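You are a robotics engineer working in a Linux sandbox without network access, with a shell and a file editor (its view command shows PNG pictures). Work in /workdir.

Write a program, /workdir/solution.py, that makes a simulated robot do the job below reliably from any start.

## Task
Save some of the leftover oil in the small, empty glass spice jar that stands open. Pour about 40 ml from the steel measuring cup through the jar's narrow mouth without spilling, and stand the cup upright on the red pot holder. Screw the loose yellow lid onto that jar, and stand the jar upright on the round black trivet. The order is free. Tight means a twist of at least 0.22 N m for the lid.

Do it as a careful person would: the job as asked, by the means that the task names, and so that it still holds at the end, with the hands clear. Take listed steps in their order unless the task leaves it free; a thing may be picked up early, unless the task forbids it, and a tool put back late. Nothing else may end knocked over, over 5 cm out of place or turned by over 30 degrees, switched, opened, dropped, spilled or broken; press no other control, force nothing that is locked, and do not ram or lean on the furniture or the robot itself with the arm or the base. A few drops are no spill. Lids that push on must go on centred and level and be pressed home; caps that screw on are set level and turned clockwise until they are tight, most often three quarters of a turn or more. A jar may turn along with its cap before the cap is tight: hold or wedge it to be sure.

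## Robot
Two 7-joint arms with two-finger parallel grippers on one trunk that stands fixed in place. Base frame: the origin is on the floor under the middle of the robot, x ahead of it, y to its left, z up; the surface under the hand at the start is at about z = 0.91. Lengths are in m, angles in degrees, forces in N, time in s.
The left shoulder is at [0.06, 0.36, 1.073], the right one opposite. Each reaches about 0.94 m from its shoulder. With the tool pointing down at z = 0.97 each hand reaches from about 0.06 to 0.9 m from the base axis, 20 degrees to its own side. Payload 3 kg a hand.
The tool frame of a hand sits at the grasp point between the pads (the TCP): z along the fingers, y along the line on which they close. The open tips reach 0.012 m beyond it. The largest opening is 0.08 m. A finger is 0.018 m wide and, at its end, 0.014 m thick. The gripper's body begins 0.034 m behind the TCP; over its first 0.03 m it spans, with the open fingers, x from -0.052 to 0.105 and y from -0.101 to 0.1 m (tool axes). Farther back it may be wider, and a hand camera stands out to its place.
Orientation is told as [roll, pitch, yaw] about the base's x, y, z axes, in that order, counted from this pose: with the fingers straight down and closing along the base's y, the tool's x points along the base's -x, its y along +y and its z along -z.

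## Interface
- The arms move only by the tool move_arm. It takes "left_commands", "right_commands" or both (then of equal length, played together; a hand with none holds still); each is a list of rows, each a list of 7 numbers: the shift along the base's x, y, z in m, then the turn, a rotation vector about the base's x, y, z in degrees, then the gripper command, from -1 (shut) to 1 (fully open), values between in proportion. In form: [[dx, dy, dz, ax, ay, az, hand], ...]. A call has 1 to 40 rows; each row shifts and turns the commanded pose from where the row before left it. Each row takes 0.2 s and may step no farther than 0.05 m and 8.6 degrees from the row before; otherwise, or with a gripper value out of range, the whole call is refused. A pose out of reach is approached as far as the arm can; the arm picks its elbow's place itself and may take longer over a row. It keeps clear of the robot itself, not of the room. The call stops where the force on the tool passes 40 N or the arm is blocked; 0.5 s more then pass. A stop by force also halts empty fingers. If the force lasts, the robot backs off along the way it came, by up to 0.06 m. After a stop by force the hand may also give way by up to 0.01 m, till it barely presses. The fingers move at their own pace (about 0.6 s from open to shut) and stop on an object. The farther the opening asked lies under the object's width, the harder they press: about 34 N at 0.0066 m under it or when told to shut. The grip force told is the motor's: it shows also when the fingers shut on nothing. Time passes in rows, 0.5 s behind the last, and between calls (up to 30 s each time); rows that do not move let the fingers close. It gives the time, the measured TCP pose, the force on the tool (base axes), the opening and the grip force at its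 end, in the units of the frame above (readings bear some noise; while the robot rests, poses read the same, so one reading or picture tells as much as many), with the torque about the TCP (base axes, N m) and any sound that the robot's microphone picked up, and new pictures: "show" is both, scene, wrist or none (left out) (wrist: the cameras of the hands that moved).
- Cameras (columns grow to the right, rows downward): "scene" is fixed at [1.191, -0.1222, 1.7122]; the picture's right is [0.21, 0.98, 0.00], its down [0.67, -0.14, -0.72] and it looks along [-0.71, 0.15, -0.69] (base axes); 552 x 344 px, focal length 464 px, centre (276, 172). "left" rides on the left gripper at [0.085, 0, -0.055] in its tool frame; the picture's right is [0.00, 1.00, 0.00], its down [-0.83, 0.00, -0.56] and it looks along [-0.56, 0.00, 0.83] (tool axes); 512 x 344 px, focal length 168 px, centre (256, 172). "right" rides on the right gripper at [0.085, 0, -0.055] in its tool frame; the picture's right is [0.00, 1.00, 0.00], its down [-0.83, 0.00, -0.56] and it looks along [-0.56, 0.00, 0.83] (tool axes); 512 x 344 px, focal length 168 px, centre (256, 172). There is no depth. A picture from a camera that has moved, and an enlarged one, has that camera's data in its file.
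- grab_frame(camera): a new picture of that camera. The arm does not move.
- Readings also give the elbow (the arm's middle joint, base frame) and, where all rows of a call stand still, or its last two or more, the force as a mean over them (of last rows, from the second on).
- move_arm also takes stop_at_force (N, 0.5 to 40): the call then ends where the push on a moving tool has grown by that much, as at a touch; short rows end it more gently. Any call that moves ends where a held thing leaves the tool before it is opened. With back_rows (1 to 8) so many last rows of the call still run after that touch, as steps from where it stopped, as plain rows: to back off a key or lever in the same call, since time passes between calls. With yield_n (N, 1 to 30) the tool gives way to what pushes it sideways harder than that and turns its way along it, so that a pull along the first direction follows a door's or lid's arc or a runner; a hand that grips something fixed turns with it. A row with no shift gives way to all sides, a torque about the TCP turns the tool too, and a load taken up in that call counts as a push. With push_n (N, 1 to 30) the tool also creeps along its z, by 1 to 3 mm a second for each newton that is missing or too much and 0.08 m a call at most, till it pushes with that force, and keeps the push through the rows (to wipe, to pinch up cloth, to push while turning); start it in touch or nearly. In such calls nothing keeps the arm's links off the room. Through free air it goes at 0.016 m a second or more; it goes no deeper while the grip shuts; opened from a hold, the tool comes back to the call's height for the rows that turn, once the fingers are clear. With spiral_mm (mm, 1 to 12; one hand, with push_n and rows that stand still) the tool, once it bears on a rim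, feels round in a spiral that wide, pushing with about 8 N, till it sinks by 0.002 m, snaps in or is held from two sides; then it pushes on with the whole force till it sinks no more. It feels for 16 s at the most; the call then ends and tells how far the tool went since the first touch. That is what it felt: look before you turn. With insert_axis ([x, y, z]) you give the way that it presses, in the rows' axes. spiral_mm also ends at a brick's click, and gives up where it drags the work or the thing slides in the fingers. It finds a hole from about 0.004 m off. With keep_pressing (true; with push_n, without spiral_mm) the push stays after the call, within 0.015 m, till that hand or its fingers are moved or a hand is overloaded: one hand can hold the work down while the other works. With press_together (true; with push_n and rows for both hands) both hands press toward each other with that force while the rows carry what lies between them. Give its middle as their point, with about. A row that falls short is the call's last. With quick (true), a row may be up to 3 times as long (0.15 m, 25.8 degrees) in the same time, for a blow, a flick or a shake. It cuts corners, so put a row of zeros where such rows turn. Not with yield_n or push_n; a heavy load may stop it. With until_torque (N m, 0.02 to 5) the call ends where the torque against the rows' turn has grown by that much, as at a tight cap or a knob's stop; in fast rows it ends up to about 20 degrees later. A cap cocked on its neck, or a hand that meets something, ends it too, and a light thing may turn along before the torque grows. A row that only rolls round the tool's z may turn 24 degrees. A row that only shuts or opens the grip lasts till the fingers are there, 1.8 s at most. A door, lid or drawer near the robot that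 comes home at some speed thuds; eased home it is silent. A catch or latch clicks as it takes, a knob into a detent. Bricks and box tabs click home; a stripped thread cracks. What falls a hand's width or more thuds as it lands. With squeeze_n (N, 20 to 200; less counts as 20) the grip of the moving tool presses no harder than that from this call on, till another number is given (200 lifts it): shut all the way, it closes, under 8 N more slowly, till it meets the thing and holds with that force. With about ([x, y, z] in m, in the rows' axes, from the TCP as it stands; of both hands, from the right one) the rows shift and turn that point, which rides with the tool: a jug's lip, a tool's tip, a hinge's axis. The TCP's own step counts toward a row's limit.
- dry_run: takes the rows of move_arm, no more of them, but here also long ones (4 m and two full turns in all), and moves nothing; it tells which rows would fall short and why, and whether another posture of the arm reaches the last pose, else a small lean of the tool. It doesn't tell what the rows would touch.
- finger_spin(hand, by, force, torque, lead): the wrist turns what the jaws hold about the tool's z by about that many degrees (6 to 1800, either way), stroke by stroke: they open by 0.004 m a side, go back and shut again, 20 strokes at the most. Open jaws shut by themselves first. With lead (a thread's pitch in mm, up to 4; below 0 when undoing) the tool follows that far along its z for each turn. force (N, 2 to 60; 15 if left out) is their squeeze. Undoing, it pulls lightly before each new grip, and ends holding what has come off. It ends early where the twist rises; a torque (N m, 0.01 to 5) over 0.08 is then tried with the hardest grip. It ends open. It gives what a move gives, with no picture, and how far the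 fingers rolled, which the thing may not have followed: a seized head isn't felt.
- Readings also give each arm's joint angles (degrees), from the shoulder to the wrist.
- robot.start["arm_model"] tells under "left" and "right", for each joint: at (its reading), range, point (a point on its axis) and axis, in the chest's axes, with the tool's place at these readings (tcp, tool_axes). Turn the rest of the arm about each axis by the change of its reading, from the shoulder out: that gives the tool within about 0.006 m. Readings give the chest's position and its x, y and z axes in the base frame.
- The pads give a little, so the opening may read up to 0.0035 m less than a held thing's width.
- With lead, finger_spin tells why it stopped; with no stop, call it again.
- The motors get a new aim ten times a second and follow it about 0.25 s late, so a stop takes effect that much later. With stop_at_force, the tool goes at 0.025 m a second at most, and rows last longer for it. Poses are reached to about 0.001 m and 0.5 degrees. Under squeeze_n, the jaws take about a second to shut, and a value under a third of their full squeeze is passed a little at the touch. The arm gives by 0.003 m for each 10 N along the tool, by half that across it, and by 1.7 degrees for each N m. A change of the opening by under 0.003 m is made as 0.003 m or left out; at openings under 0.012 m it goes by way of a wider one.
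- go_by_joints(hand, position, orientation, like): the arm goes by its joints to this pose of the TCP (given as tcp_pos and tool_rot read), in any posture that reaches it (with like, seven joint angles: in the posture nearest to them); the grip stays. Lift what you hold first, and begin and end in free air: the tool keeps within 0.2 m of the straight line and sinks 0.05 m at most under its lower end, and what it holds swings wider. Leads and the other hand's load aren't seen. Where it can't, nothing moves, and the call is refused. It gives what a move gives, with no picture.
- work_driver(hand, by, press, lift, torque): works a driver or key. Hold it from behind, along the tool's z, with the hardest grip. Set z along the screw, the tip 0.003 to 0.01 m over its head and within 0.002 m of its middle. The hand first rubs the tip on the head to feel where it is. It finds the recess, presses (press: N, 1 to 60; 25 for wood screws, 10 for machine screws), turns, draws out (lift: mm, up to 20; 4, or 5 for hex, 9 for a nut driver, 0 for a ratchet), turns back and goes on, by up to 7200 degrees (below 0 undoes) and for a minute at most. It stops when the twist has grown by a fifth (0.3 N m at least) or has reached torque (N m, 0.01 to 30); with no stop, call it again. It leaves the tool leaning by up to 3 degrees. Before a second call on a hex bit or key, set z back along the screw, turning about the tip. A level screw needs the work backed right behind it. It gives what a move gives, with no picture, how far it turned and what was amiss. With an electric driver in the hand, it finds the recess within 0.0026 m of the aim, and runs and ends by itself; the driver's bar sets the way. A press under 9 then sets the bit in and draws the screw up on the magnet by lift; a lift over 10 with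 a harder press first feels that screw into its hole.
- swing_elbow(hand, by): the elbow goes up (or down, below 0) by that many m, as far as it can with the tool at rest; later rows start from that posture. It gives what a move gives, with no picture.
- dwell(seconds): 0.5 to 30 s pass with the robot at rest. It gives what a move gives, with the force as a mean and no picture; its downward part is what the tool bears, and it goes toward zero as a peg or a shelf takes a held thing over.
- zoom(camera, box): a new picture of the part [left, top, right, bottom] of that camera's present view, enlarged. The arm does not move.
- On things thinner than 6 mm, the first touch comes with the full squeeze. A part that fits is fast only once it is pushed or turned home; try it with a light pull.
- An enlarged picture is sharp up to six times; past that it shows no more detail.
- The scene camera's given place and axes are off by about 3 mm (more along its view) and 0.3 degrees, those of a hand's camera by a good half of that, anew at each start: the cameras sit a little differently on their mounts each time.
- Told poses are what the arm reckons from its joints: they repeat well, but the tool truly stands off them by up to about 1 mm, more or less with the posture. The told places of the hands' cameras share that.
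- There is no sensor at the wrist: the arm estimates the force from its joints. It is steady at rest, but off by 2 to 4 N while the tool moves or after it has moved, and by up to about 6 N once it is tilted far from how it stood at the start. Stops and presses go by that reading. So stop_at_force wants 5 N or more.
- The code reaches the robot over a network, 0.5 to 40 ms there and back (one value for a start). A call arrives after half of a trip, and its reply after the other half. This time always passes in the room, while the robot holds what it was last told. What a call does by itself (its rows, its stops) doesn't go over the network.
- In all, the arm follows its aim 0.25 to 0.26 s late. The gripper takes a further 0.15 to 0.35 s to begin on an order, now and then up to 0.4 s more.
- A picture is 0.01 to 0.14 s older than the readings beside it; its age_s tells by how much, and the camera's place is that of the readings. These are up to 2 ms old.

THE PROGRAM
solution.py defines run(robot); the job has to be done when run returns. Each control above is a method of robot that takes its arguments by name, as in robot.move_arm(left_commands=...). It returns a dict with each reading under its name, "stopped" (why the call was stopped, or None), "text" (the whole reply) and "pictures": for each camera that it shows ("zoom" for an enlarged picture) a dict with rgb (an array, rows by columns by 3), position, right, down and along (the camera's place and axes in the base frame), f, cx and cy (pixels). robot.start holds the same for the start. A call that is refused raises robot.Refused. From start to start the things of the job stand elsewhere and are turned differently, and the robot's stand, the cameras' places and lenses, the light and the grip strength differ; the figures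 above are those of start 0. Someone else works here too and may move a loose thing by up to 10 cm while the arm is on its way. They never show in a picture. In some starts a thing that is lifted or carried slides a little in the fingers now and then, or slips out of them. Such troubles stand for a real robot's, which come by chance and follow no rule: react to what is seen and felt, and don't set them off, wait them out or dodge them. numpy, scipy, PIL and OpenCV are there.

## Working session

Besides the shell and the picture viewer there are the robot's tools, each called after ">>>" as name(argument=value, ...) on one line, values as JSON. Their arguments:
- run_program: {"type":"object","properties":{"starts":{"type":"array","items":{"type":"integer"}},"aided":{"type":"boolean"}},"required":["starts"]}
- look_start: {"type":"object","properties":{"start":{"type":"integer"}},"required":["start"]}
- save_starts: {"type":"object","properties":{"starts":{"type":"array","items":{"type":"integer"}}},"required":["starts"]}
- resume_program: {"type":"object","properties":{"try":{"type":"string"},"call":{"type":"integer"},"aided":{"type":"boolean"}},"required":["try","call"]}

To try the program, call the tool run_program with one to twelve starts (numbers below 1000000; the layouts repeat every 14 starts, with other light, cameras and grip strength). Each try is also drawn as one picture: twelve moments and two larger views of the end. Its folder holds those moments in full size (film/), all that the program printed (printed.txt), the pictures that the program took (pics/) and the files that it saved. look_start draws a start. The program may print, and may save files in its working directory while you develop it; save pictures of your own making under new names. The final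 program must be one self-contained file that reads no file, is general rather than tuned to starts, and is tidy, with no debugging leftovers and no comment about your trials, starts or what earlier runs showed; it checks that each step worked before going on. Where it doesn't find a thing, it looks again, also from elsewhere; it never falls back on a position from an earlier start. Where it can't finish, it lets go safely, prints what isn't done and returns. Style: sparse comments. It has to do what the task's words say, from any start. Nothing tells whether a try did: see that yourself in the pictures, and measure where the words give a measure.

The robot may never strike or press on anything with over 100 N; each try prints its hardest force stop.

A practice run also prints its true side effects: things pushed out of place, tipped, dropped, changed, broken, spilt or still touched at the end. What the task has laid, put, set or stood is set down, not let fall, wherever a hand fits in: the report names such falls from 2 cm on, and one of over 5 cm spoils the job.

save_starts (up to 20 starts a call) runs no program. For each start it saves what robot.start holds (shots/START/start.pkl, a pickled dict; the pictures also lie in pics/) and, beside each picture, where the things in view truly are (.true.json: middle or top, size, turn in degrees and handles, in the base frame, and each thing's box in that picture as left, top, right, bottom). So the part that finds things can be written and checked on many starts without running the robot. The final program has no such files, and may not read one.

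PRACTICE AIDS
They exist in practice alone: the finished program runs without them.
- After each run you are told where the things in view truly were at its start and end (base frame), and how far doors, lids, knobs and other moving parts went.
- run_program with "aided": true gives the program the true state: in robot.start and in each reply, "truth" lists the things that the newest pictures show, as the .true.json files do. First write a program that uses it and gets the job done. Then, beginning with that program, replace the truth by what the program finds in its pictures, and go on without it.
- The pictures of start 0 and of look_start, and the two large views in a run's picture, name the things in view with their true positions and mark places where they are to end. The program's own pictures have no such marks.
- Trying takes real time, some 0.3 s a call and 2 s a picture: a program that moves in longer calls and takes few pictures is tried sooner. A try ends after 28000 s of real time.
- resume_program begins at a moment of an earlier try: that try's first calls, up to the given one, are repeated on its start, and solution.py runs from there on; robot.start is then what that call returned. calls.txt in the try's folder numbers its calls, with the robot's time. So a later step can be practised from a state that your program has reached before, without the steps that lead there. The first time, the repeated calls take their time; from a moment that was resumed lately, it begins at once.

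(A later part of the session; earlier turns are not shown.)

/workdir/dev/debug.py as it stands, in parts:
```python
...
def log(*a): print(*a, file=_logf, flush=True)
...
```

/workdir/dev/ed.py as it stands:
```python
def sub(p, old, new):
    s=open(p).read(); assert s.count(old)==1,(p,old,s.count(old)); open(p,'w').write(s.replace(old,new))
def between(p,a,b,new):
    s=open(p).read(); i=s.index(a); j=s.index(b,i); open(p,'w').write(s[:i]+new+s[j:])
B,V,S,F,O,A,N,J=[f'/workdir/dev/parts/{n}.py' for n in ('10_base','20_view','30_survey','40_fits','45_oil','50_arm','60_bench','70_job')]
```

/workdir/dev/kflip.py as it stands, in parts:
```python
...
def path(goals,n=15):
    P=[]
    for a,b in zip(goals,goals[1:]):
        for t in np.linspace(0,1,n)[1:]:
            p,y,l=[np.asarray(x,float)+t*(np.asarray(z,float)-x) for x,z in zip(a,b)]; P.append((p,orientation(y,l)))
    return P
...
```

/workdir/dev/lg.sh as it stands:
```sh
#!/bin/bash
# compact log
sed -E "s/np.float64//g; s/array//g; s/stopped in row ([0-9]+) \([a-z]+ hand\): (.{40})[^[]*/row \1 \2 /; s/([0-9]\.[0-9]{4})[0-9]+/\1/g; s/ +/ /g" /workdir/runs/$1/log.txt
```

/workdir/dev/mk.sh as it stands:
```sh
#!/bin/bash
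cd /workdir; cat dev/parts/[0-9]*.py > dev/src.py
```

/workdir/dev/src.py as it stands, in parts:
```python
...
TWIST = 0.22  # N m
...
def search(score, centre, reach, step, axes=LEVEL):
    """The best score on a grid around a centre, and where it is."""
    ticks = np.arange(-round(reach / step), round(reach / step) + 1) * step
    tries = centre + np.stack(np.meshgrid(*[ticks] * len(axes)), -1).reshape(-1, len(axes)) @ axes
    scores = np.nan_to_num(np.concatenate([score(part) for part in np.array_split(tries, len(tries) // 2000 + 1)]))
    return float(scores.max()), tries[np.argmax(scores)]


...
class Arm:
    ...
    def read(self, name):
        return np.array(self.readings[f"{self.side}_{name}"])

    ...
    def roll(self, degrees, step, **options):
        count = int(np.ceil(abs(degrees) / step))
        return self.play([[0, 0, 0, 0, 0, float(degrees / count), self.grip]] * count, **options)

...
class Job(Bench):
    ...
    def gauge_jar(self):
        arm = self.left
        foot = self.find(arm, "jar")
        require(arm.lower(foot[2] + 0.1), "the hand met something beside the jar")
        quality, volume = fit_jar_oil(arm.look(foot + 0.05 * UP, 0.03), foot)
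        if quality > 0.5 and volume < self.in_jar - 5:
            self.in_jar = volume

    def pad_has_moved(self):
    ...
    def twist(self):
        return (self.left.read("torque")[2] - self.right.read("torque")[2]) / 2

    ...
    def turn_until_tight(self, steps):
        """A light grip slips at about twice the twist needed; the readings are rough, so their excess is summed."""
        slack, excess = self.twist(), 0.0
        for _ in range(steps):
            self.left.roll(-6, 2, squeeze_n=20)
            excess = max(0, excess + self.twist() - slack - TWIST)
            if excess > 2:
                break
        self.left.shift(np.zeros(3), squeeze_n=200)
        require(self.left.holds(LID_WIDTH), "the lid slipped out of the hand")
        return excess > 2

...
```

>>> run_program(starts=[202,300,301,302,303,304,305,306,307,308,309,310])

```text
start 202: the program ran to its end; ended at 558 s after 311 calls; force stops 0; side effects: none; picture: runs/036_start202/film.png
truly, at the start (base frame, m): measuring cup middle [0.455, -0.063, 0.936], turned -36.0 degrees; paprika jar middle [0.717, 0.169, 0.96], turned 18.0 degrees; pot holder middle [0.58, -0.29, 0.916], turned 90.0 degrees; trivet top [0.49, 0.274, 0.928], turned -156.0 degrees; lid middle [0.54, -0.43, 1.004], turned 90.0 degrees; oregano jar middle [0.54, -0.43, 0.96], turned 90.0 degrees; trivet middle [0.49, 0.274, 0.919], turned -156.0 degrees; heat dial middle [0.957, -0.226, 0.978], turned to 0.0 degrees (shut 0.0, open 180.0); stoneware crock middle [1.0, -0.1, 1.043], turned -19.0 degrees; lid middle [0.52, 0.12, 0.919], turned 90.0 degrees
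truly, at the end (base frame, m): measuring cup middle [0.596, -0.26, 0.947], turned 75.0 degrees; paprika jar middle [0.49, 0.271, 0.978], turned -172.0 degrees; pot holder middle [0.58, -0.29, 0.916], turned 90.0 degrees; trivet top [0.49, 0.274, 0.928], turned -156.0 degrees; lid middle [0.5, -0.75, 1.087], turned 90.0 degrees; lid middle [0.54, -0.43, 1.004], turned 90.0 degrees; pepper mill middle [0.48, -0.65, 1.0], turned 90.0 degrees; lid middle [0.49, 0.271, 1.022], turned 117.0 degrees; salt shaker middle [0.53, -0.57, 0.954], turned 90.0 degrees; oregano jar middle [0.54, -0.43, 0.96], turned 90.0 degrees; hot sauce bottle middle [0.5, -0.75, 1.001], turned 90.0 degrees
truly, parts that move: heat dial turns from 0 (shut) to 180 (open) degrees: 0 at the start, 0 to 0 on the way, 0 at the end; kitchen timer's dial turns from 0 (shut) to 355 (open) degrees: 0 at the start, 0 to 0 on the way, 0 at the end
Trouble: stopped in row 7 (right hand): the held thing left the tool.
Done.

start 300: the program ran to its end; ended at 503 s after 266 calls; force stops 0; side effects: none; picture: runs/036_start300/film.png
truly, at the start (base frame, m): measuring cup middle [0.455, -0.063, 0.936], turned -36.0 degrees; paprika jar middle [0.717, 0.169, 0.96], turned 18.0 degrees; pot holder middle [0.58, -0.29, 0.916], turned 90.0 degrees; trivet top [0.49, 0.274, 0.928], turned -156.0 degrees; trivet middle [0.49, 0.274, 0.919], turned -156.0 degrees
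truly, at the end (base frame, m): measuring cup middle [0.594, -0.261, 0.947], turned 72.0 degrees; paprika jar middle [0.493, 0.276, 0.978], turned -161.0 degrees; pot holder middle [0.58, -0.29, 0.916], turned 90.0 degrees; trivet top [0.49, 0.274, 0.928], turned -156.0 degrees; lid middle [0.54, -0.43, 1.004], turned 90.0 degrees; pepper mill middle [0.48, -0.65, 1.0], turned 90.0 degrees; lid middle [0.493, 0.276, 1.022], turned 129.0 degrees; salt shaker middle [0.53, -0.57, 0.954], turned 90.0 degrees; oregano jar middle [0.54, -0.43, 0.96], turned 90.0 degrees; hot sauce bottle middle [0.5, -0.75, 1.001], turned 90.0 degrees
truly, parts that move: kitchen timer's dial turns from 0 (shut) to 355 (open) degrees: 0 at the start, 0 to 0 on the way, 0 at the end; heat dial turns from 0 (shut) to 180 (open) degrees: 0 at the start, 0 to 0 on the way, 0 at the end
Done.

start 301: the program ran to its end; ended at 465 s after 239 calls; force stops 0; side effects: none; picture: runs/036_start301/film.png
truly, at the start (base frame, m): measuring cup middle [0.551, -0.08, 0.936], turned -68.0 degrees; paprika jar middle [0.699, -0.009, 0.96], turned -30.0 degrees; pot holder middle [0.63, -0.29, 0.916], turned 90.0 degrees; trivet top [0.798, 0.217, 0.928], turned 83.0 degrees; lid middle [0.57, 0.12, 0.919], turned 90.0 degrees; lid middle [0.59, -0.43, 1.004], turned 90.0 degrees
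truly, at the end (base frame, m): measuring cup middle [0.644, -0.262, 0.947], turned 75.0 degrees; paprika jar middle [0.776, 0.219, 0.978], turned 170.0 degrees; pot holder middle [0.63, -0.29, 0.916], turned 90.0 degrees; trivet top [0.798, 0.217, 0.928], turned 83.0 degrees; lid middle [0.55, -0.75, 1.087], turned 90.0 degrees; pepper mill middle [0.53, -0.65, 1.0], turned 90.0 degrees; lid middle [0.59, -0.43, 1.004], turned 90.0 degrees; salt shaker middle [0.58, -0.57, 0.954], turned 90.0 degrees; oregano jar middle [0.59, -0.43, 0.96], turned 90.0 degrees; hot sauce bottle middle [0.55, -0.75, 1.001], turned 90.0 degrees
truly, parts that move: heat dial turns from 0 (shut) to 180 (open) degrees: 0 at the start, 0 to 0 on the way, 0 at the end; kitchen timer's dial turns from 0 (shut) to 355 (open) degrees: 0 at the start, 0 to 0 on the way, 0 at the end
Done.

start 302: the program ran to its end; ended at 434 s after 238 calls; force stops 0; side effects: none; picture: runs/036_start302/film.png
truly, at the start (base frame, m): measuring cup middle [0.487, -0.132, 0.936], turned 3.0 degrees; paprika jar middle [0.564, 0.04, 0.96], turned -96.0 degrees; pot holder middle [0.58, -0.29, 0.916], turned 90.0 degrees; trivet top [0.623, 0.274, 0.928], turned 152.0 degrees; trivet middle [0.623, 0.274, 0.919], turned 152.0 degrees; lid middle [0.54, -0.43, 1.004], turned 90.0 degrees; lid middle [0.52, 0.12, 0.919], turned 90.0 degrees; oregano jar middle [0.54, -0.43, 0.96], turned 90.0 degrees
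truly, at the end (base frame, m): measuring cup middle [0.595, -0.262, 0.947], turned 75.0 degrees; paprika jar middle [0.627, 0.269, 0.978], turned 95.0 degrees; pot holder middle [0.58, -0.29, 0.916], turned 90.0 degrees; trivet top [0.623, 0.274, 0.928], turned 152.0 degrees; lid middle [0.54, -0.43, 1.004], turned 90.0 degrees; pepper mill middle [0.48, -0.65, 1.0], turned 90.0 degrees; salt shaker middle [0.53, -0.57, 0.954], turned 90.0 degrees; oregano jar middle [0.54, -0.43, 0.96], turned 90.0 degrees
truly, parts that move: heat dial turns from 0 (shut) to 180 (open) degrees: 0 at the start, 0 to 0 on the way, 0 at the end; kitchen timer's dial turns from 0 (shut) to 355 (open) degrees: 0 at the start, 0 to 0 on the way, 0 at the end
Done.

start 303: the program ran to its end; ended at 493 s after 268 calls; force stops 0; side effects: none; picture: runs/036_start303/film.png
truly, at the start (base frame, m): measuring cup middle [0.441, -0.02, 0.936], turned -75.0 degrees; paprika jar middle [0.553, 0.009, 0.96], turned 10.0 degrees; pot holder middle [0.58, -0.24, 0.916], turned 90.0 degrees; trivet top [0.715, 0.293, 0.928], turned 10.0 degrees; lid middle [0.54, -0.38, 1.004], turned 90.0 degrees; oregano jar middle [0.54, -0.38, 0.96], turned 90.0 degrees; lid middle [0.52, 0.17, 0.919], turned 90.0 degrees; salt shaker middle [0.53, -0.52, 0.954], turned 90.0 degrees; glass lid middle [0.765, -0.47, 0.949], turned 115.0 degrees
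truly, at the end (base frame, m): measuring cup middle [0.597, -0.212, 0.947], turned 75.0 degrees; paprika jar middle [0.715, 0.297, 0.978], turned -161.0 degrees; pot holder middle [0.58, -0.24, 0.916], turned 90.0 degrees; trivet top [0.715, 0.293, 0.928], turned 10.0 degrees; lid middle [0.5, -0.7, 1.087], turned 90.0 degrees; pepper mill middle [0.48, -0.6, 1.0], turned 90.0 degrees; lid middle [0.54, -0.38, 1.004], turned 90.0 degrees; hot sauce bottle middle [0.5, -0.7, 1.001], turned 90.0 degrees; salt shaker middle [0.53, -0.52, 0.954], turned 90.0 degrees; oregano jar middle [0.54, -0.38, 0.96], turned 90.0 degrees
truly, parts that move: heat dial turns from 0 (shut) to 180 (open) degrees: 0 at the start, 0 to 0 on the way, 0 at the end; kitchen timer's dial turns from 0 (shut) to 355 (open) degrees: 0 at the start, 0 to 0 on the way, 0 at the end
Done.

start 304: the program ran to its end; ended at 511 s after 277 calls; force stops 0; side effects: none; picture: runs/036_start304/film.png
truly, at the start (base frame, m): measuring cup middle [0.583, -0.082, 0.936], turned -122.0 degrees; paprika jar middle [0.758, -0.015, 0.96], turned -18.0 degrees; pot holder middle [0.63, -0.29, 0.916], turned 90.0 degrees; trivet top [0.77, 0.26, 0.928], turned 64.0 degrees; lid middle [0.59, -0.43, 1.004], turned 90.0 degrees; lid middle [0.57, 0.12, 0.919], turned 90.0 degrees
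truly, at the end (base frame, m): measuring cup middle [0.645, -0.263, 0.947], turned 75.0 degrees; paprika jar middle [0.772, 0.261, 0.978], turned 170.0 degrees; pot holder middle [0.63, -0.29, 0.916], turned 90.0 degrees; trivet top [0.77, 0.26, 0.928], turned 64.0 degrees; pepper mill middle [0.53, -0.65, 1.0], turned 90.0 degrees; lid middle [0.59, -0.43, 1.004], turned 90.0 degrees; salt shaker middle [0.58, -0.57, 0.954], turned 90.0 degrees; oregano jar middle [0.59, -0.43, 0.96], turned 90.0 degrees
truly, parts that move: heat dial turns from 0 (shut) to 180 (open) degrees: 0 at the start, 0 to 0 on the way, 0 at the end; kitchen timer's dial turns from 0 (shut) to 355 (open) degrees: 0 at the start, 0 to 0 on the way, 0 at the end
Done.

start 305: the program ran to its end; ended at 498 s after 275 calls; force stops 0; side effects: none; picture: runs/036_start305/film.png
truly, at the start (base frame, m): measuring cup middle [0.659, -0.057, 0.936], turned 105.0 degrees; paprika jar middle [0.768, 0.04, 0.96], turned -100.0 degrees; pot holder middle [0.63, -0.29, 0.916], turned 90.0 degrees; trivet top [0.747, 0.253, 0.928], turned 71.0 degrees; lid middle [0.59, -0.43, 1.004], turned 90.0 degrees; lid middle [0.57, 0.12, 0.919], turned 90.0 degrees
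truly, at the end (base frame, m): measuring cup middle [0.647, -0.266, 0.947], turned 74.0 degrees; paprika jar middle [0.749, 0.253, 0.978], turned 76.0 degrees; pot holder middle [0.63, -0.29, 0.916], turned 90.0 degrees; trivet top [0.747, 0.253, 0.928], turned 71.0 degrees; lid middle [0.55, -0.75, 1.087], turned 90.0 degrees; pepper mill middle [0.53, -0.65, 1.0], turned 90.0 degrees; lid middle [0.59, -0.43, 1.004], turned 90.0 degrees; salt shaker middle [0.58, -0.57, 0.954], turned 90.0 degrees; oregano jar middle [0.59, -0.43, 0.96], turned 90.0 degrees; hot sauce bottle middle [0.55, -0.75, 1.001], turned 90.0 degrees
truly, parts that move: heat dial turns from 0 (shut) to 180 (open) degrees: 0 at the start, 0 to 0 on the way, 0 at the end; kitchen timer's dial turns from 0 (shut) to 355 (open) degrees: 0 at the start, 0 to 0 on the way, 0 at the end
Done.

start 306: the program ran to its end; ended at 502 s after 274 calls; force stops 0; side effects: none; picture: runs/036_start306/film.png
truly, at the start (base frame, m): measuring cup middle [0.74, -0.129, 0.936], turned -126.0 degrees; paprika jar middle [0.787, 0.09, 0.96], turned 97.0 degrees; pot holder middle [0.63, -0.34, 0.916], turned 90.0 degrees; trivet top [0.669, 0.244, 0.928], turned -8.0 degrees; lid middle [0.59, -0.48, 1.004], turned 90.0 degrees; lid middle [0.57, 0.07, 0.919], turned 90.0 degrees
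truly, at the end (base frame, m): measuring cup middle [0.645, -0.312, 0.947], turned 75.0 degrees; paprika jar middle [0.674, 0.243, 0.978], turned -80.0 degrees; pot holder middle [0.63, -0.34, 0.916], turned 90.0 degrees; lid middle [0.59, -0.48, 1.004], turned 90.0 degrees; pepper mill middle [0.53, -0.7, 1.0], turned 90.0 degrees; oregano jar middle [0.59, -0.48, 0.96], turned 90.0 degrees; salt shaker middle [0.58, -0.62, 0.954], turned 90.0 degrees
truly, parts that move: heat dial turns from 0 (shut) to 180 (open) degrees: 0 at the start, 0 to 0 on the way, 0 at the end; kitchen timer's dial turns from 0 (shut) to 355 (open) degrees: 0 at the start, 0 to 0 on the way, 0 at the end
Done.

start 307: the program ran to its end; ended at 451 s after 241 calls; force stops 0; side effects: none; picture: runs/036_start307/film.png
truly, at the start (base frame, m): measuring cup middle [0.485, -0.022, 0.936], turned -90.0 degrees; paprika jar middle [0.629, 0.002, 0.96], turned 162.0 degrees; pot holder middle [0.63, -0.29, 0.916], turned 90.0 degrees; trivet top [0.786, 0.239, 0.928], turned -107.0 degrees; lid middle [0.59, -0.43, 1.004], turned 90.0 degrees; lid middle [0.57, 0.12, 0.919], turned 90.0 degrees; oregano jar middle [0.59, -0.43, 0.96], turned 90.0 degrees; trivet middle [0.786, 0.239, 0.919], turned -107.0 degrees
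truly, at the end (base frame, m): measuring cup middle [0.644, -0.259, 0.947], turned 75.0 degrees; paprika jar middle [0.78, 0.238, 0.978], turned -25.0 degrees; pot holder middle [0.63, -0.29, 0.916], turned 90.0 degrees; trivet top [0.786, 0.239, 0.928], turned -107.0 degrees; pepper mill middle [0.53, -0.65, 1.0], turned 90.0 degrees; lid middle [0.59, -0.43, 1.004], turned 90.0 degrees; salt shaker middle [0.58, -0.57, 0.954], turned 90.0 degrees; oregano jar middle [0.59, -0.43, 0.96], turned 90.0 degrees
truly, parts that move: heat dial turns from 0 (shut) to 180 (open) degrees: 0 at the start, 0 to 0 on the way, 0 at the end; kitchen timer's dial turns from 0 (shut) to 355 (open) degrees: 0 at the start, 0 to 0 on the way, 0 at the end
Done.

start 308: the program ran to its end; ended at 467 s after 245 calls; force stops 0; side effects: none; picture: runs/036_start308/film.png
truly, at the start (base frame, m): measuring cup middle [0.466, -0.007, 0.936], turned -79.0 degrees; paprika jar middle [0.683, 0.045, 0.96], turned 35.0 degrees; pot holder middle [0.484, -0.272, 0.916], turned -13.0 degrees; trivet top [0.718, 0.281, 0.928], turned 23.0 degrees; lid middle [0.54, -0.43, 1.004], turned 90.0 degrees; oregano jar middle [0.54, -0.43, 0.96], turned 90.0 degrees; lid middle [0.52, 0.12, 0.919], turned 90.0 degrees
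truly, at the end (base frame, m): measuring cup middle [0.485, -0.255, 0.947], turned 75.0 degrees; paprika jar middle [0.711, 0.28, 0.978], turned -134.0 degrees; pot holder middle [0.484, -0.272, 0.916], turned -13.0 degrees; trivet top [0.718, 0.281, 0.928], turned 23.0 degrees; lid middle [0.5, -0.75, 1.087], turned 90.0 degrees; lid middle [0.54, -0.43, 1.004], turned 90.0 degrees; pepper mill middle [0.48, -0.65, 1.0], turned 90.0 degrees; salt shaker middle [0.53, -0.57, 0.954], turned 90.0 degrees; oregano jar middle [0.54, -0.43, 0.96], turned 90.0 degrees; hot sauce bottle middle [0.5, -0.75, 1.001], turned 90.0 degrees
truly, parts that move: heat dial turns from 0 (shut) to 180 (open) degrees: 0 at the start, 0 to 0 on the way, 0 at the end; kitchen timer's dial turns from 0 (shut) to 355 (open) degrees: 0 at the start, 0 to 0 on the way, 0 at the end
Done.

start 309: the program ran to its end; ended at 515 s after 271 calls; force stops 0; side effects: none; picture: runs/036_start309/film.png
truly, at the start (base frame, m): measuring cup middle [0.679, -0.052, 0.936], turned 1.0 degrees; paprika jar middle [0.525, 0.224, 0.96], turned -126.0 degrees; pot holder middle [0.58, -0.29, 0.916], turned 90.0 degrees; trivet top [0.754, 0.271, 0.928], turned 148.0 degrees; trivet middle [0.754, 0.271, 0.919], turned 148.0 degrees; lid middle [0.54, -0.43, 1.004], turned 90.0 degrees; lid middle [0.52, 0.12, 0.919], turned 90.0 degrees; bamboo chopping board middle [0.671, 0.622, 0.915], turned 93.0 degrees
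truly, at the end (base frame, m): measuring cup middle [0.597, -0.26, 0.947], turned 75.0 degrees; paprika jar middle [0.757, 0.269, 0.978], turned 49.0 degrees; pot holder middle [0.58, -0.29, 0.916], turned 90.0 degrees; trivet top [0.754, 0.271, 0.928], turned 148.0 degrees; lid middle [0.5, -0.75, 1.087], turned 90.0 degrees; lid middle [0.54, -0.43, 1.004], turned 90.0 degrees; pepper mill middle [0.48, -0.65, 1.0], turned 90.0 degrees; salt shaker middle [0.53, -0.57, 0.954], turned 90.0 degrees; oregano jar middle [0.54, -0.43, 0.96], turned 90.0 degrees; hot sauce bottle middle [0.5, -0.75, 1.001], turned 90.0 degrees
truly, parts that move: heat dial turns from 0 (shut) to 180 (open) degrees: 0 at the start, 0 to 0 on the way, 0 at the end; kitchen timer's dial turns from 0 (shut) to 355 (open) degrees: 0 at the start, 0 to 0 on the way, 0 at the end
Done.

start 310: the program ran to its end; ended at 455 s after 244 calls; force stops 0; side effects: none; picture: runs/036_start310/film.png
truly, at the start (base frame, m): measuring cup middle [0.684, -0.072, 0.936], turned -105.0 degrees; paprika jar middle [0.439, -0.032, 0.96], turned 164.0 degrees; pot holder middle [0.58, -0.34, 0.916], turned 90.0 degrees; trivet top [0.703, 0.206, 0.928], turned -98.0 degrees; lid middle [0.54, -0.48, 1.004], turned 90.0 degrees; lid middle [0.52, 0.07, 0.919], turned 90.0 degrees
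truly, at the end (base frame, m): measuring cup middle [0.597, -0.31, 0.947], turned 75.0 degrees; paprika jar middle [0.702, 0.203, 0.978], turned 19.0 degrees; pot holder middle [0.58, -0.34, 0.916], turned 90.0 degrees; lid middle [0.54, -0.48, 1.004], turned 90.0 degrees; lid middle [0.5, -0.8, 1.087], turned 90.0 degrees; pepper mill middle [0.48, -0.7, 1.0], turned 90.0 degrees; oregano jar middle [0.54, -0.48, 0.96], turned 90.0 degrees; salt shaker middle [0.53, -0.62, 0.954], turned 90.0 degrees
truly, parts that move: heat dial turns from 0 (shut) to 180 (open) degrees: 0 at the start, 0 to 0 on the way, 0 at the end; kitchen timer's dial turns from 0 (shut) to 355 (open) degrees: 0 at the start, 0 to 0 on the way, 0 at the end
Done.
```

```bash
cd /workdir; for d in $(ls runs | grep "^036"); do echo "== $d: $(bash dev/lg.sh $d | grep -E "fit_jar_oil|IN_JAR|TROUBLE" | tr '\n' ' ' | cut -c1-330)"; done; ls runs/036_start300 | grep -v pkl; cat runs/036_start300/printed.txt | head
```

```text
== 036_start202: TROUBLE stopped in row 7 (right hand): the held thing left the tool IN_JAR by cup 39.5000  fit_jar_oil [] -> (0.7546, (40.2061)) 
== 036_start300: IN_JAR by cup 39.5  fit_jar_oil [] -> (0.7926, (39.6971)) 
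== 036_start301: IN_JAR by cup 39.5000  fit_jar_oil [] -> (0.8544, (42.2418)) 
== 036_start302: IN_JAR by cup 39.5000  fit_jar_oil [] -> (0.8111, (38.6792)) 
== 036_start303: IN_JAR by cup 39.5000  fit_jar_oil [] -> (0.7664, (38.1703)) 
== 036_start304: IN_JAR by cup 39.5000  fit_jar_oil [] -> (0.7308, (40.2061)) 
== 036_start305: IN_JAR by cup 39.5  fit_jar_oil [] -> (0.6478, (37.6614)) 
== 036_start306: IN_JAR by cup 39.5000  fit_jar_oil [] -> (0.8210, (39.1882)) 
== 036_start307: IN_JAR by cup 39.5000  fit_jar_oil [] -> (0.7682, (38.1703)) 
== 036_start308: IN_JAR by cup 39.5000  fit_jar_oil [] -> (0.7786, (39.6971)) 
== 036_start309: IN_JAR by cup 39.5000  fit_jar_oil [] -> (0.7859, (40.2061)) 
== 036_start310: IN_JAR by cup 39.5000  fit_jar_oil [] -> (0.8336, (40.2061)) 
calls.txt
film
film.png
log.txt
pics
printed.txt
solution.py
Done.
```

View /workdir/runs/036_start202/film.png

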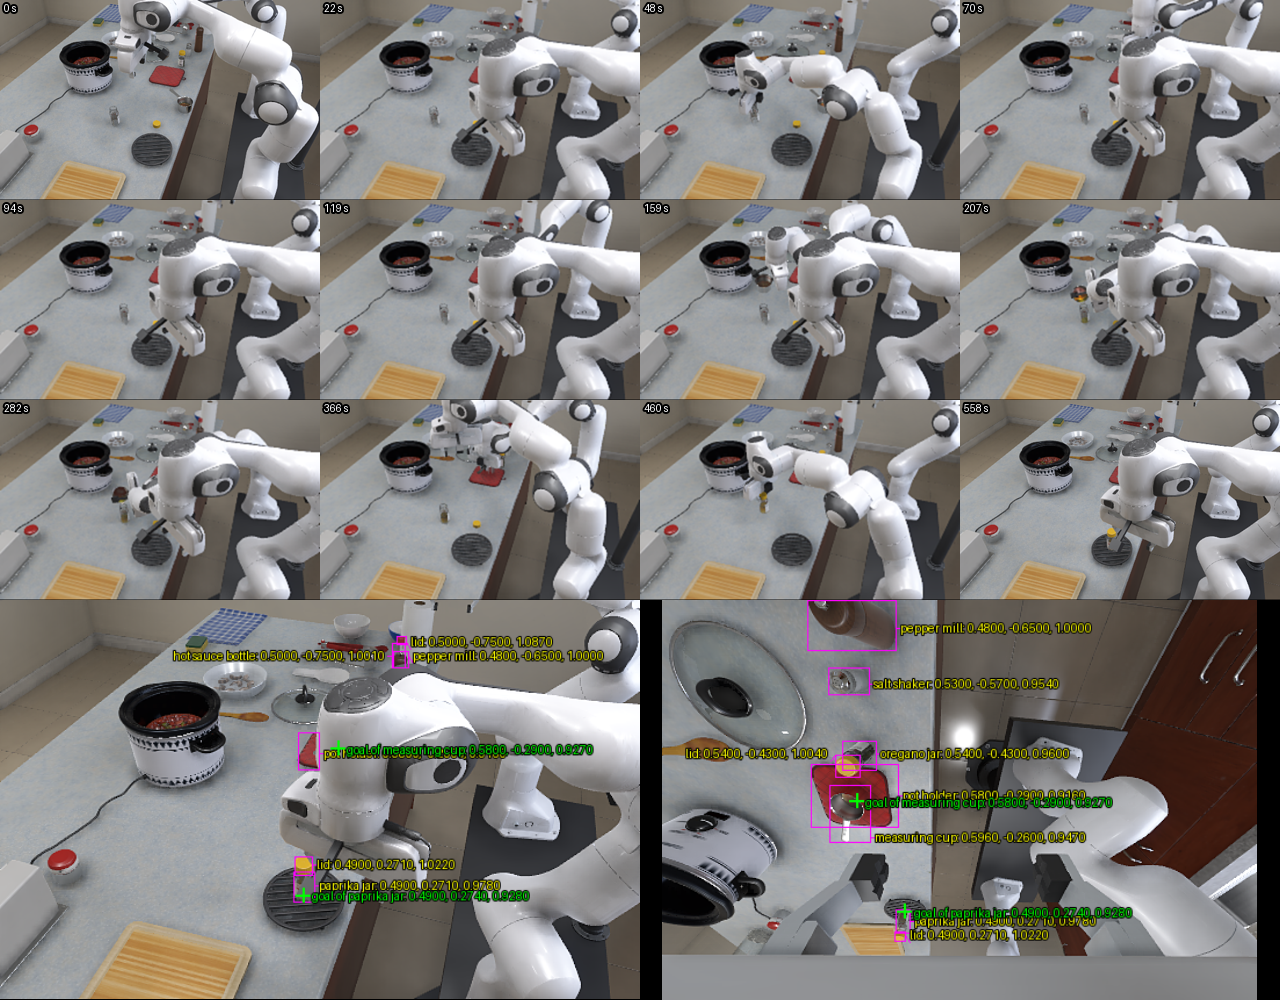

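```bash
cd /workdir; for d in $(ls runs); do f=runs/$d/log.txt; [ -f $f ] || continue; n=$(grep -c "!!.*left the tool" $f); if [ "$n" != 0 ]; then echo "== $d"; grep -E "^>>|!!.*left the tool" $f | grep -B1 "left the tool" | grep -v "^--" | sed -E 's/stopped in row//; s/the held thing left the tool[^[]*/SLIP /g' | cut -c1-170; fi; done; ls runs | wc -l; for d in $(ls runs); do grep -lq "Done" runs/$d/printed.txt 2>/dev/null && echo $d; done | wc -l
```

```text
== 023_start10
>> take_cup []
   !! right move_arm  5 (right hand): SLIP ['stopped in row 5 (right hand): SLIP [ 0.651  -0.2363  1.0156] 0.0
== 024_start12
>> take_cup []
   !! right move_arm  5 (right hand): SLIP ['stopped in row 5 (right hand): SLIP [ 0.7321 -0.1388  1.0069] 0.0
== 029_start105
>> take_cup []
   !! right move_arm  5 (right hand): SLIP ['stopped in row 5 (right hand): SLIP [ 0.5546 -0.0902  1.0043] 0.0
== 029_start106
>> take_cup []
   !! right move_arm  5 (right hand): SLIP ['stopped in row 5 (right hand): SLIP [ 0.4989 -0.1316  1.0077] 0.0
== 030_start33
>> take_cup []
   !! right move_arm  5 (right hand): SLIP ['stopped in row 5 (right hand): SLIP [ 0.5933 -0.0306  1.01  ] 0.0
>> take_cup []
   !! right move_arm  5 (right hand): SLIP ['stopped in row 5 (right hand): SLIP [ 0.6467 -0.2355  1.0164] 0.0
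== 031_start29
>> take_cup []
   !! right move_arm  8 (right hand): SLIP ['stopped in row 8 (right hand): SLIP [ 0.691  -0.0529  1.0443] 0.0
== 031_start33
>> set_lid_on []
   !! left move_arm  4 (left hand): SLIP ['heard: thud', 'stopped in row 4 (left hand): SLIP [ 0.5691 -0.0096  1.0793] 0.0
== 032_start32
>> find ['trivet']
   !! left move_arm  2 (left hand): SLIP ['stopped in row 2 (left hand): SLIP [0.5718 0.0597 1.0796] 0.0
== 033_start205
>> take_cup []
   !! right move_arm  5 (right hand): SLIP ['stopped in row 5 (right hand): SLIP [ 0.4434 -0.03    1.01  ] 0.0
>> take_cup []
   !! right move_arm  9 (right hand): SLIP ['stopped in row 9 (right hand): SLIP [ 0.4276 -0.0432  1.0561] 0.0
== 033_start207
>> set_lid_on []
   !! left move_arm  5 (left hand): SLIP ['stopped in row 5 (left hand): SLIP [0.5687 0.1191 1.0483] 0.0
>> set_lid_on []
   !! left move_arm  19 (left hand): SLIP ['stopped in row 19 (left hand): SLIP [0.6093 0.0808 1.0808] 0.0281
== 036_start202
>> take_cup []
   !! right move_arm  7 (right hand): SLIP ['stopped in row 7 (right hand): SLIP [ 0.4647 -0.0712  1.03  ] 0.0
141
83
```

```bash
cd /workdir; python - <<'E'
import re,glob,numpy as np
for d in sorted(glob.glob('runs/036*')):
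    L=open(d+'/log.txt').read().split('\n')
    i=max(k for k,l in enumerate(L) if '>> turn_until_tight' in l)
    T=[]
    pre=[l for l in L[:i] if ' Tz ' in l][-1]
    a,b=map(float,re.search(r'Tz (\S+) (\S+)',pre).groups()); s=(a-b)/2
    for l in L[i+1:]:
        if '<< turn' in l: break
        m=re.search(r'Tz (\S+) (\S+)',l)
        if m: T.append((float(m[1])-float(m[2]))/2-s)
    print(d[-3:], sum('>> turn_until_tight' in l for l in L), len(T), np.round(T[:3],2), 'last', np.round(T[-7:],2), 'sounds', sorted(set(re.findall(r'heard: (\w+)',' '.join(L)))))
E
head -c 600 runs/036_start300/calls.txt; ls runs/036_start300/pics | head -5; ls runs/036_start300/pics | wc -l
```

```text
202 1 18 [ 0.02 -0.06 -0.07] last [0.54 0.34 0.34 0.26 0.54 0.49 0.44] sounds []
300 1 11 [0.2  0.16 0.22] last [0.46 0.43 0.6  0.52 0.48 0.68 0.64] sounds []
301 1 10 [0.14 0.18 0.31] last [0.42 0.52 0.5  0.44 0.65 0.64 0.55] sounds []
302 1 10 [0.03 0.1  0.12] last [0.16 0.32 0.45 0.5  0.55 0.85 0.74] sounds []
303 1 12 [ 0.04 -0.05  0.1 ] last [0.49 0.46 0.67 0.49 0.64 0.45 0.63] sounds []
304 1 14 [-0.02  0.04  0.03] last [0.44 0.44 0.35 0.54 0.55 0.59 0.35] sounds []
305 1 18 [-0.08 -0.08 -0.05] last [0.32 0.57 0.39 0.42 0.32 0.32 0.52] sounds []
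306 1 15 [0.04 0.05 0.12] last [0.32 0.53 0.58 0.33 0.32 0.49 0.57] sounds []
307 1 13 [ 0.03 -0.02  0.08] last [0.28 0.34 0.48 0.52 0.71 0.68 0.36] sounds []
308 1 13 [0.06 0.09 0.13] last [0.38 0.66 0.54 0.43 0.44 0.42 0.52] sounds []
309 1 12 [ 0.07 -0.02  0.06] last [0.27 0.35 0.36 0.62 0.73 0.68 0.64] sounds []
310 1 14 [-0.04  0.06  0.14] last [0.65 0.48 0.4  0.48 0.48 0.46 0.4 ] sounds []
1 1.4 s move_arm
2 2.5 s move_arm
3 3.5 s dwell
4 3.5 s grab_frame
5 4.7 s dwell
6 4.8 s grab_frame
7 9.2 s go_by_joints
8 9.9 s move_arm
9 15.6 s move_arm
10 16.7 s dwell
11 16.7 s zoom
12 18.1 s move_arm
13 20.9 s go_by_joints
14 22.4 s move_arm
15 25.3 s go_by_joints
16 26.2 s move_arm
17 27.3 s dwell
18 27.3 s zoom
19 28.5 s move_arm
20 31.2 s go_by_joints
21 31.9 s move_arm
22 34.8 s go_by_joints
23 36.7 s move_arm
24 37.7 s dwell
25 37.7 s zoom
26 39.9 s move_arm
27 41.0 s dwell
28 41.0 s zoom
29 43.8 s move_arm
30 44.8 s dwell
31 44.9 s zoom
32 47.3 s move_arm
33 49.6 s move_arm
34 51.5000_left.json
000_left.png
000_right.json
000_right.png
000_scene.json
112
```

```bash
cd /workdir; python - <<'E'
import sys; sys.path.insert(0,'dev')
from ed import *
sub(J,'''        if quality > 0.5 and volume < self.in_jar - 5:
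            self.in_jar = volume
''','''        if quality > 0.5:
            print(f"The jar holds about {volume:.0f} ml.")
            if volume < self.in_jar - 5:
                self.in_jar = volume
''')
sub(J,'''        slack, excess = self.twist(), 0.0
        for _ in range(steps):
            self.left.roll(-6, 2, squeeze_n=20)
            excess = max(0, excess + self.twist() - slack - TWIST)
            if excess > 2:
                break
''','''        slack, excess, twists = self.twist(), 0.0, []
        for _ in range(steps):
            self.left.roll(-6, 2, squeeze_n=20)
            twists.append(self.twist() - slack)
            excess = max(0, excess + twists[-1] - TWIST)
            if excess > 2:
                print(f"The lid is turned on with about {np.median(twists[-5:]):.2f} N m.")
                break
''')
E
bash dev/mk.sh; cp dev/src.py solution.py; python - <<'E'
import ast,re,collections
s=open('/workdir/solution.py').read(); t=ast.parse(s)
words=collections.Counter(re.findall(r'[A-Za-z_]\w*',s))
defs=[n.name for n in ast.walk(t) if isinstance(n,(ast.FunctionDef,ast.ClassDef))]+[n.id for n in ast.walk(t) if isinstance(n,ast.Name) and isinstance(n.ctx,ast.Store)]+[n.arg for n in ast.walk(t) if isinstance(n,ast.arg)]
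print('used once:',sorted({d for d in defs if words[d]<2}))
for f in [n for n in ast.walk(t) if isinstance(n,ast.FunctionDef)]:
    st={n.id for n in ast.walk(f) if isinstance(n,ast.Name) and isinstance(n.ctx,ast.Store)}|{a.arg for a in f.args.args}
    ld={n.id for n in ast.walk(f) if isinstance(n,ast.Name) and isinstance(n.ctx,ast.Load)}
    u=st-ld-{'_','self'}
    if u: print(f.name,u)
print(max(map(len,s.split('\n'))), len(s.split('\n')), 'trailing', len(re.findall(r' +\n',s)), 'blank3', s.count('\n\n\n\n'))
print([l for l in s.split('\n') if re.search(r'open\(|pickle|truth|import ',l)])
E
```

```text
used once: []
120 1252 trailing 0 blank3 0
['from contextlib import suppress', 'import cv2', 'import numpy as np', 'from scipy.optimize import brentq', 'from scipy.spatial.transform import Rotation']
```

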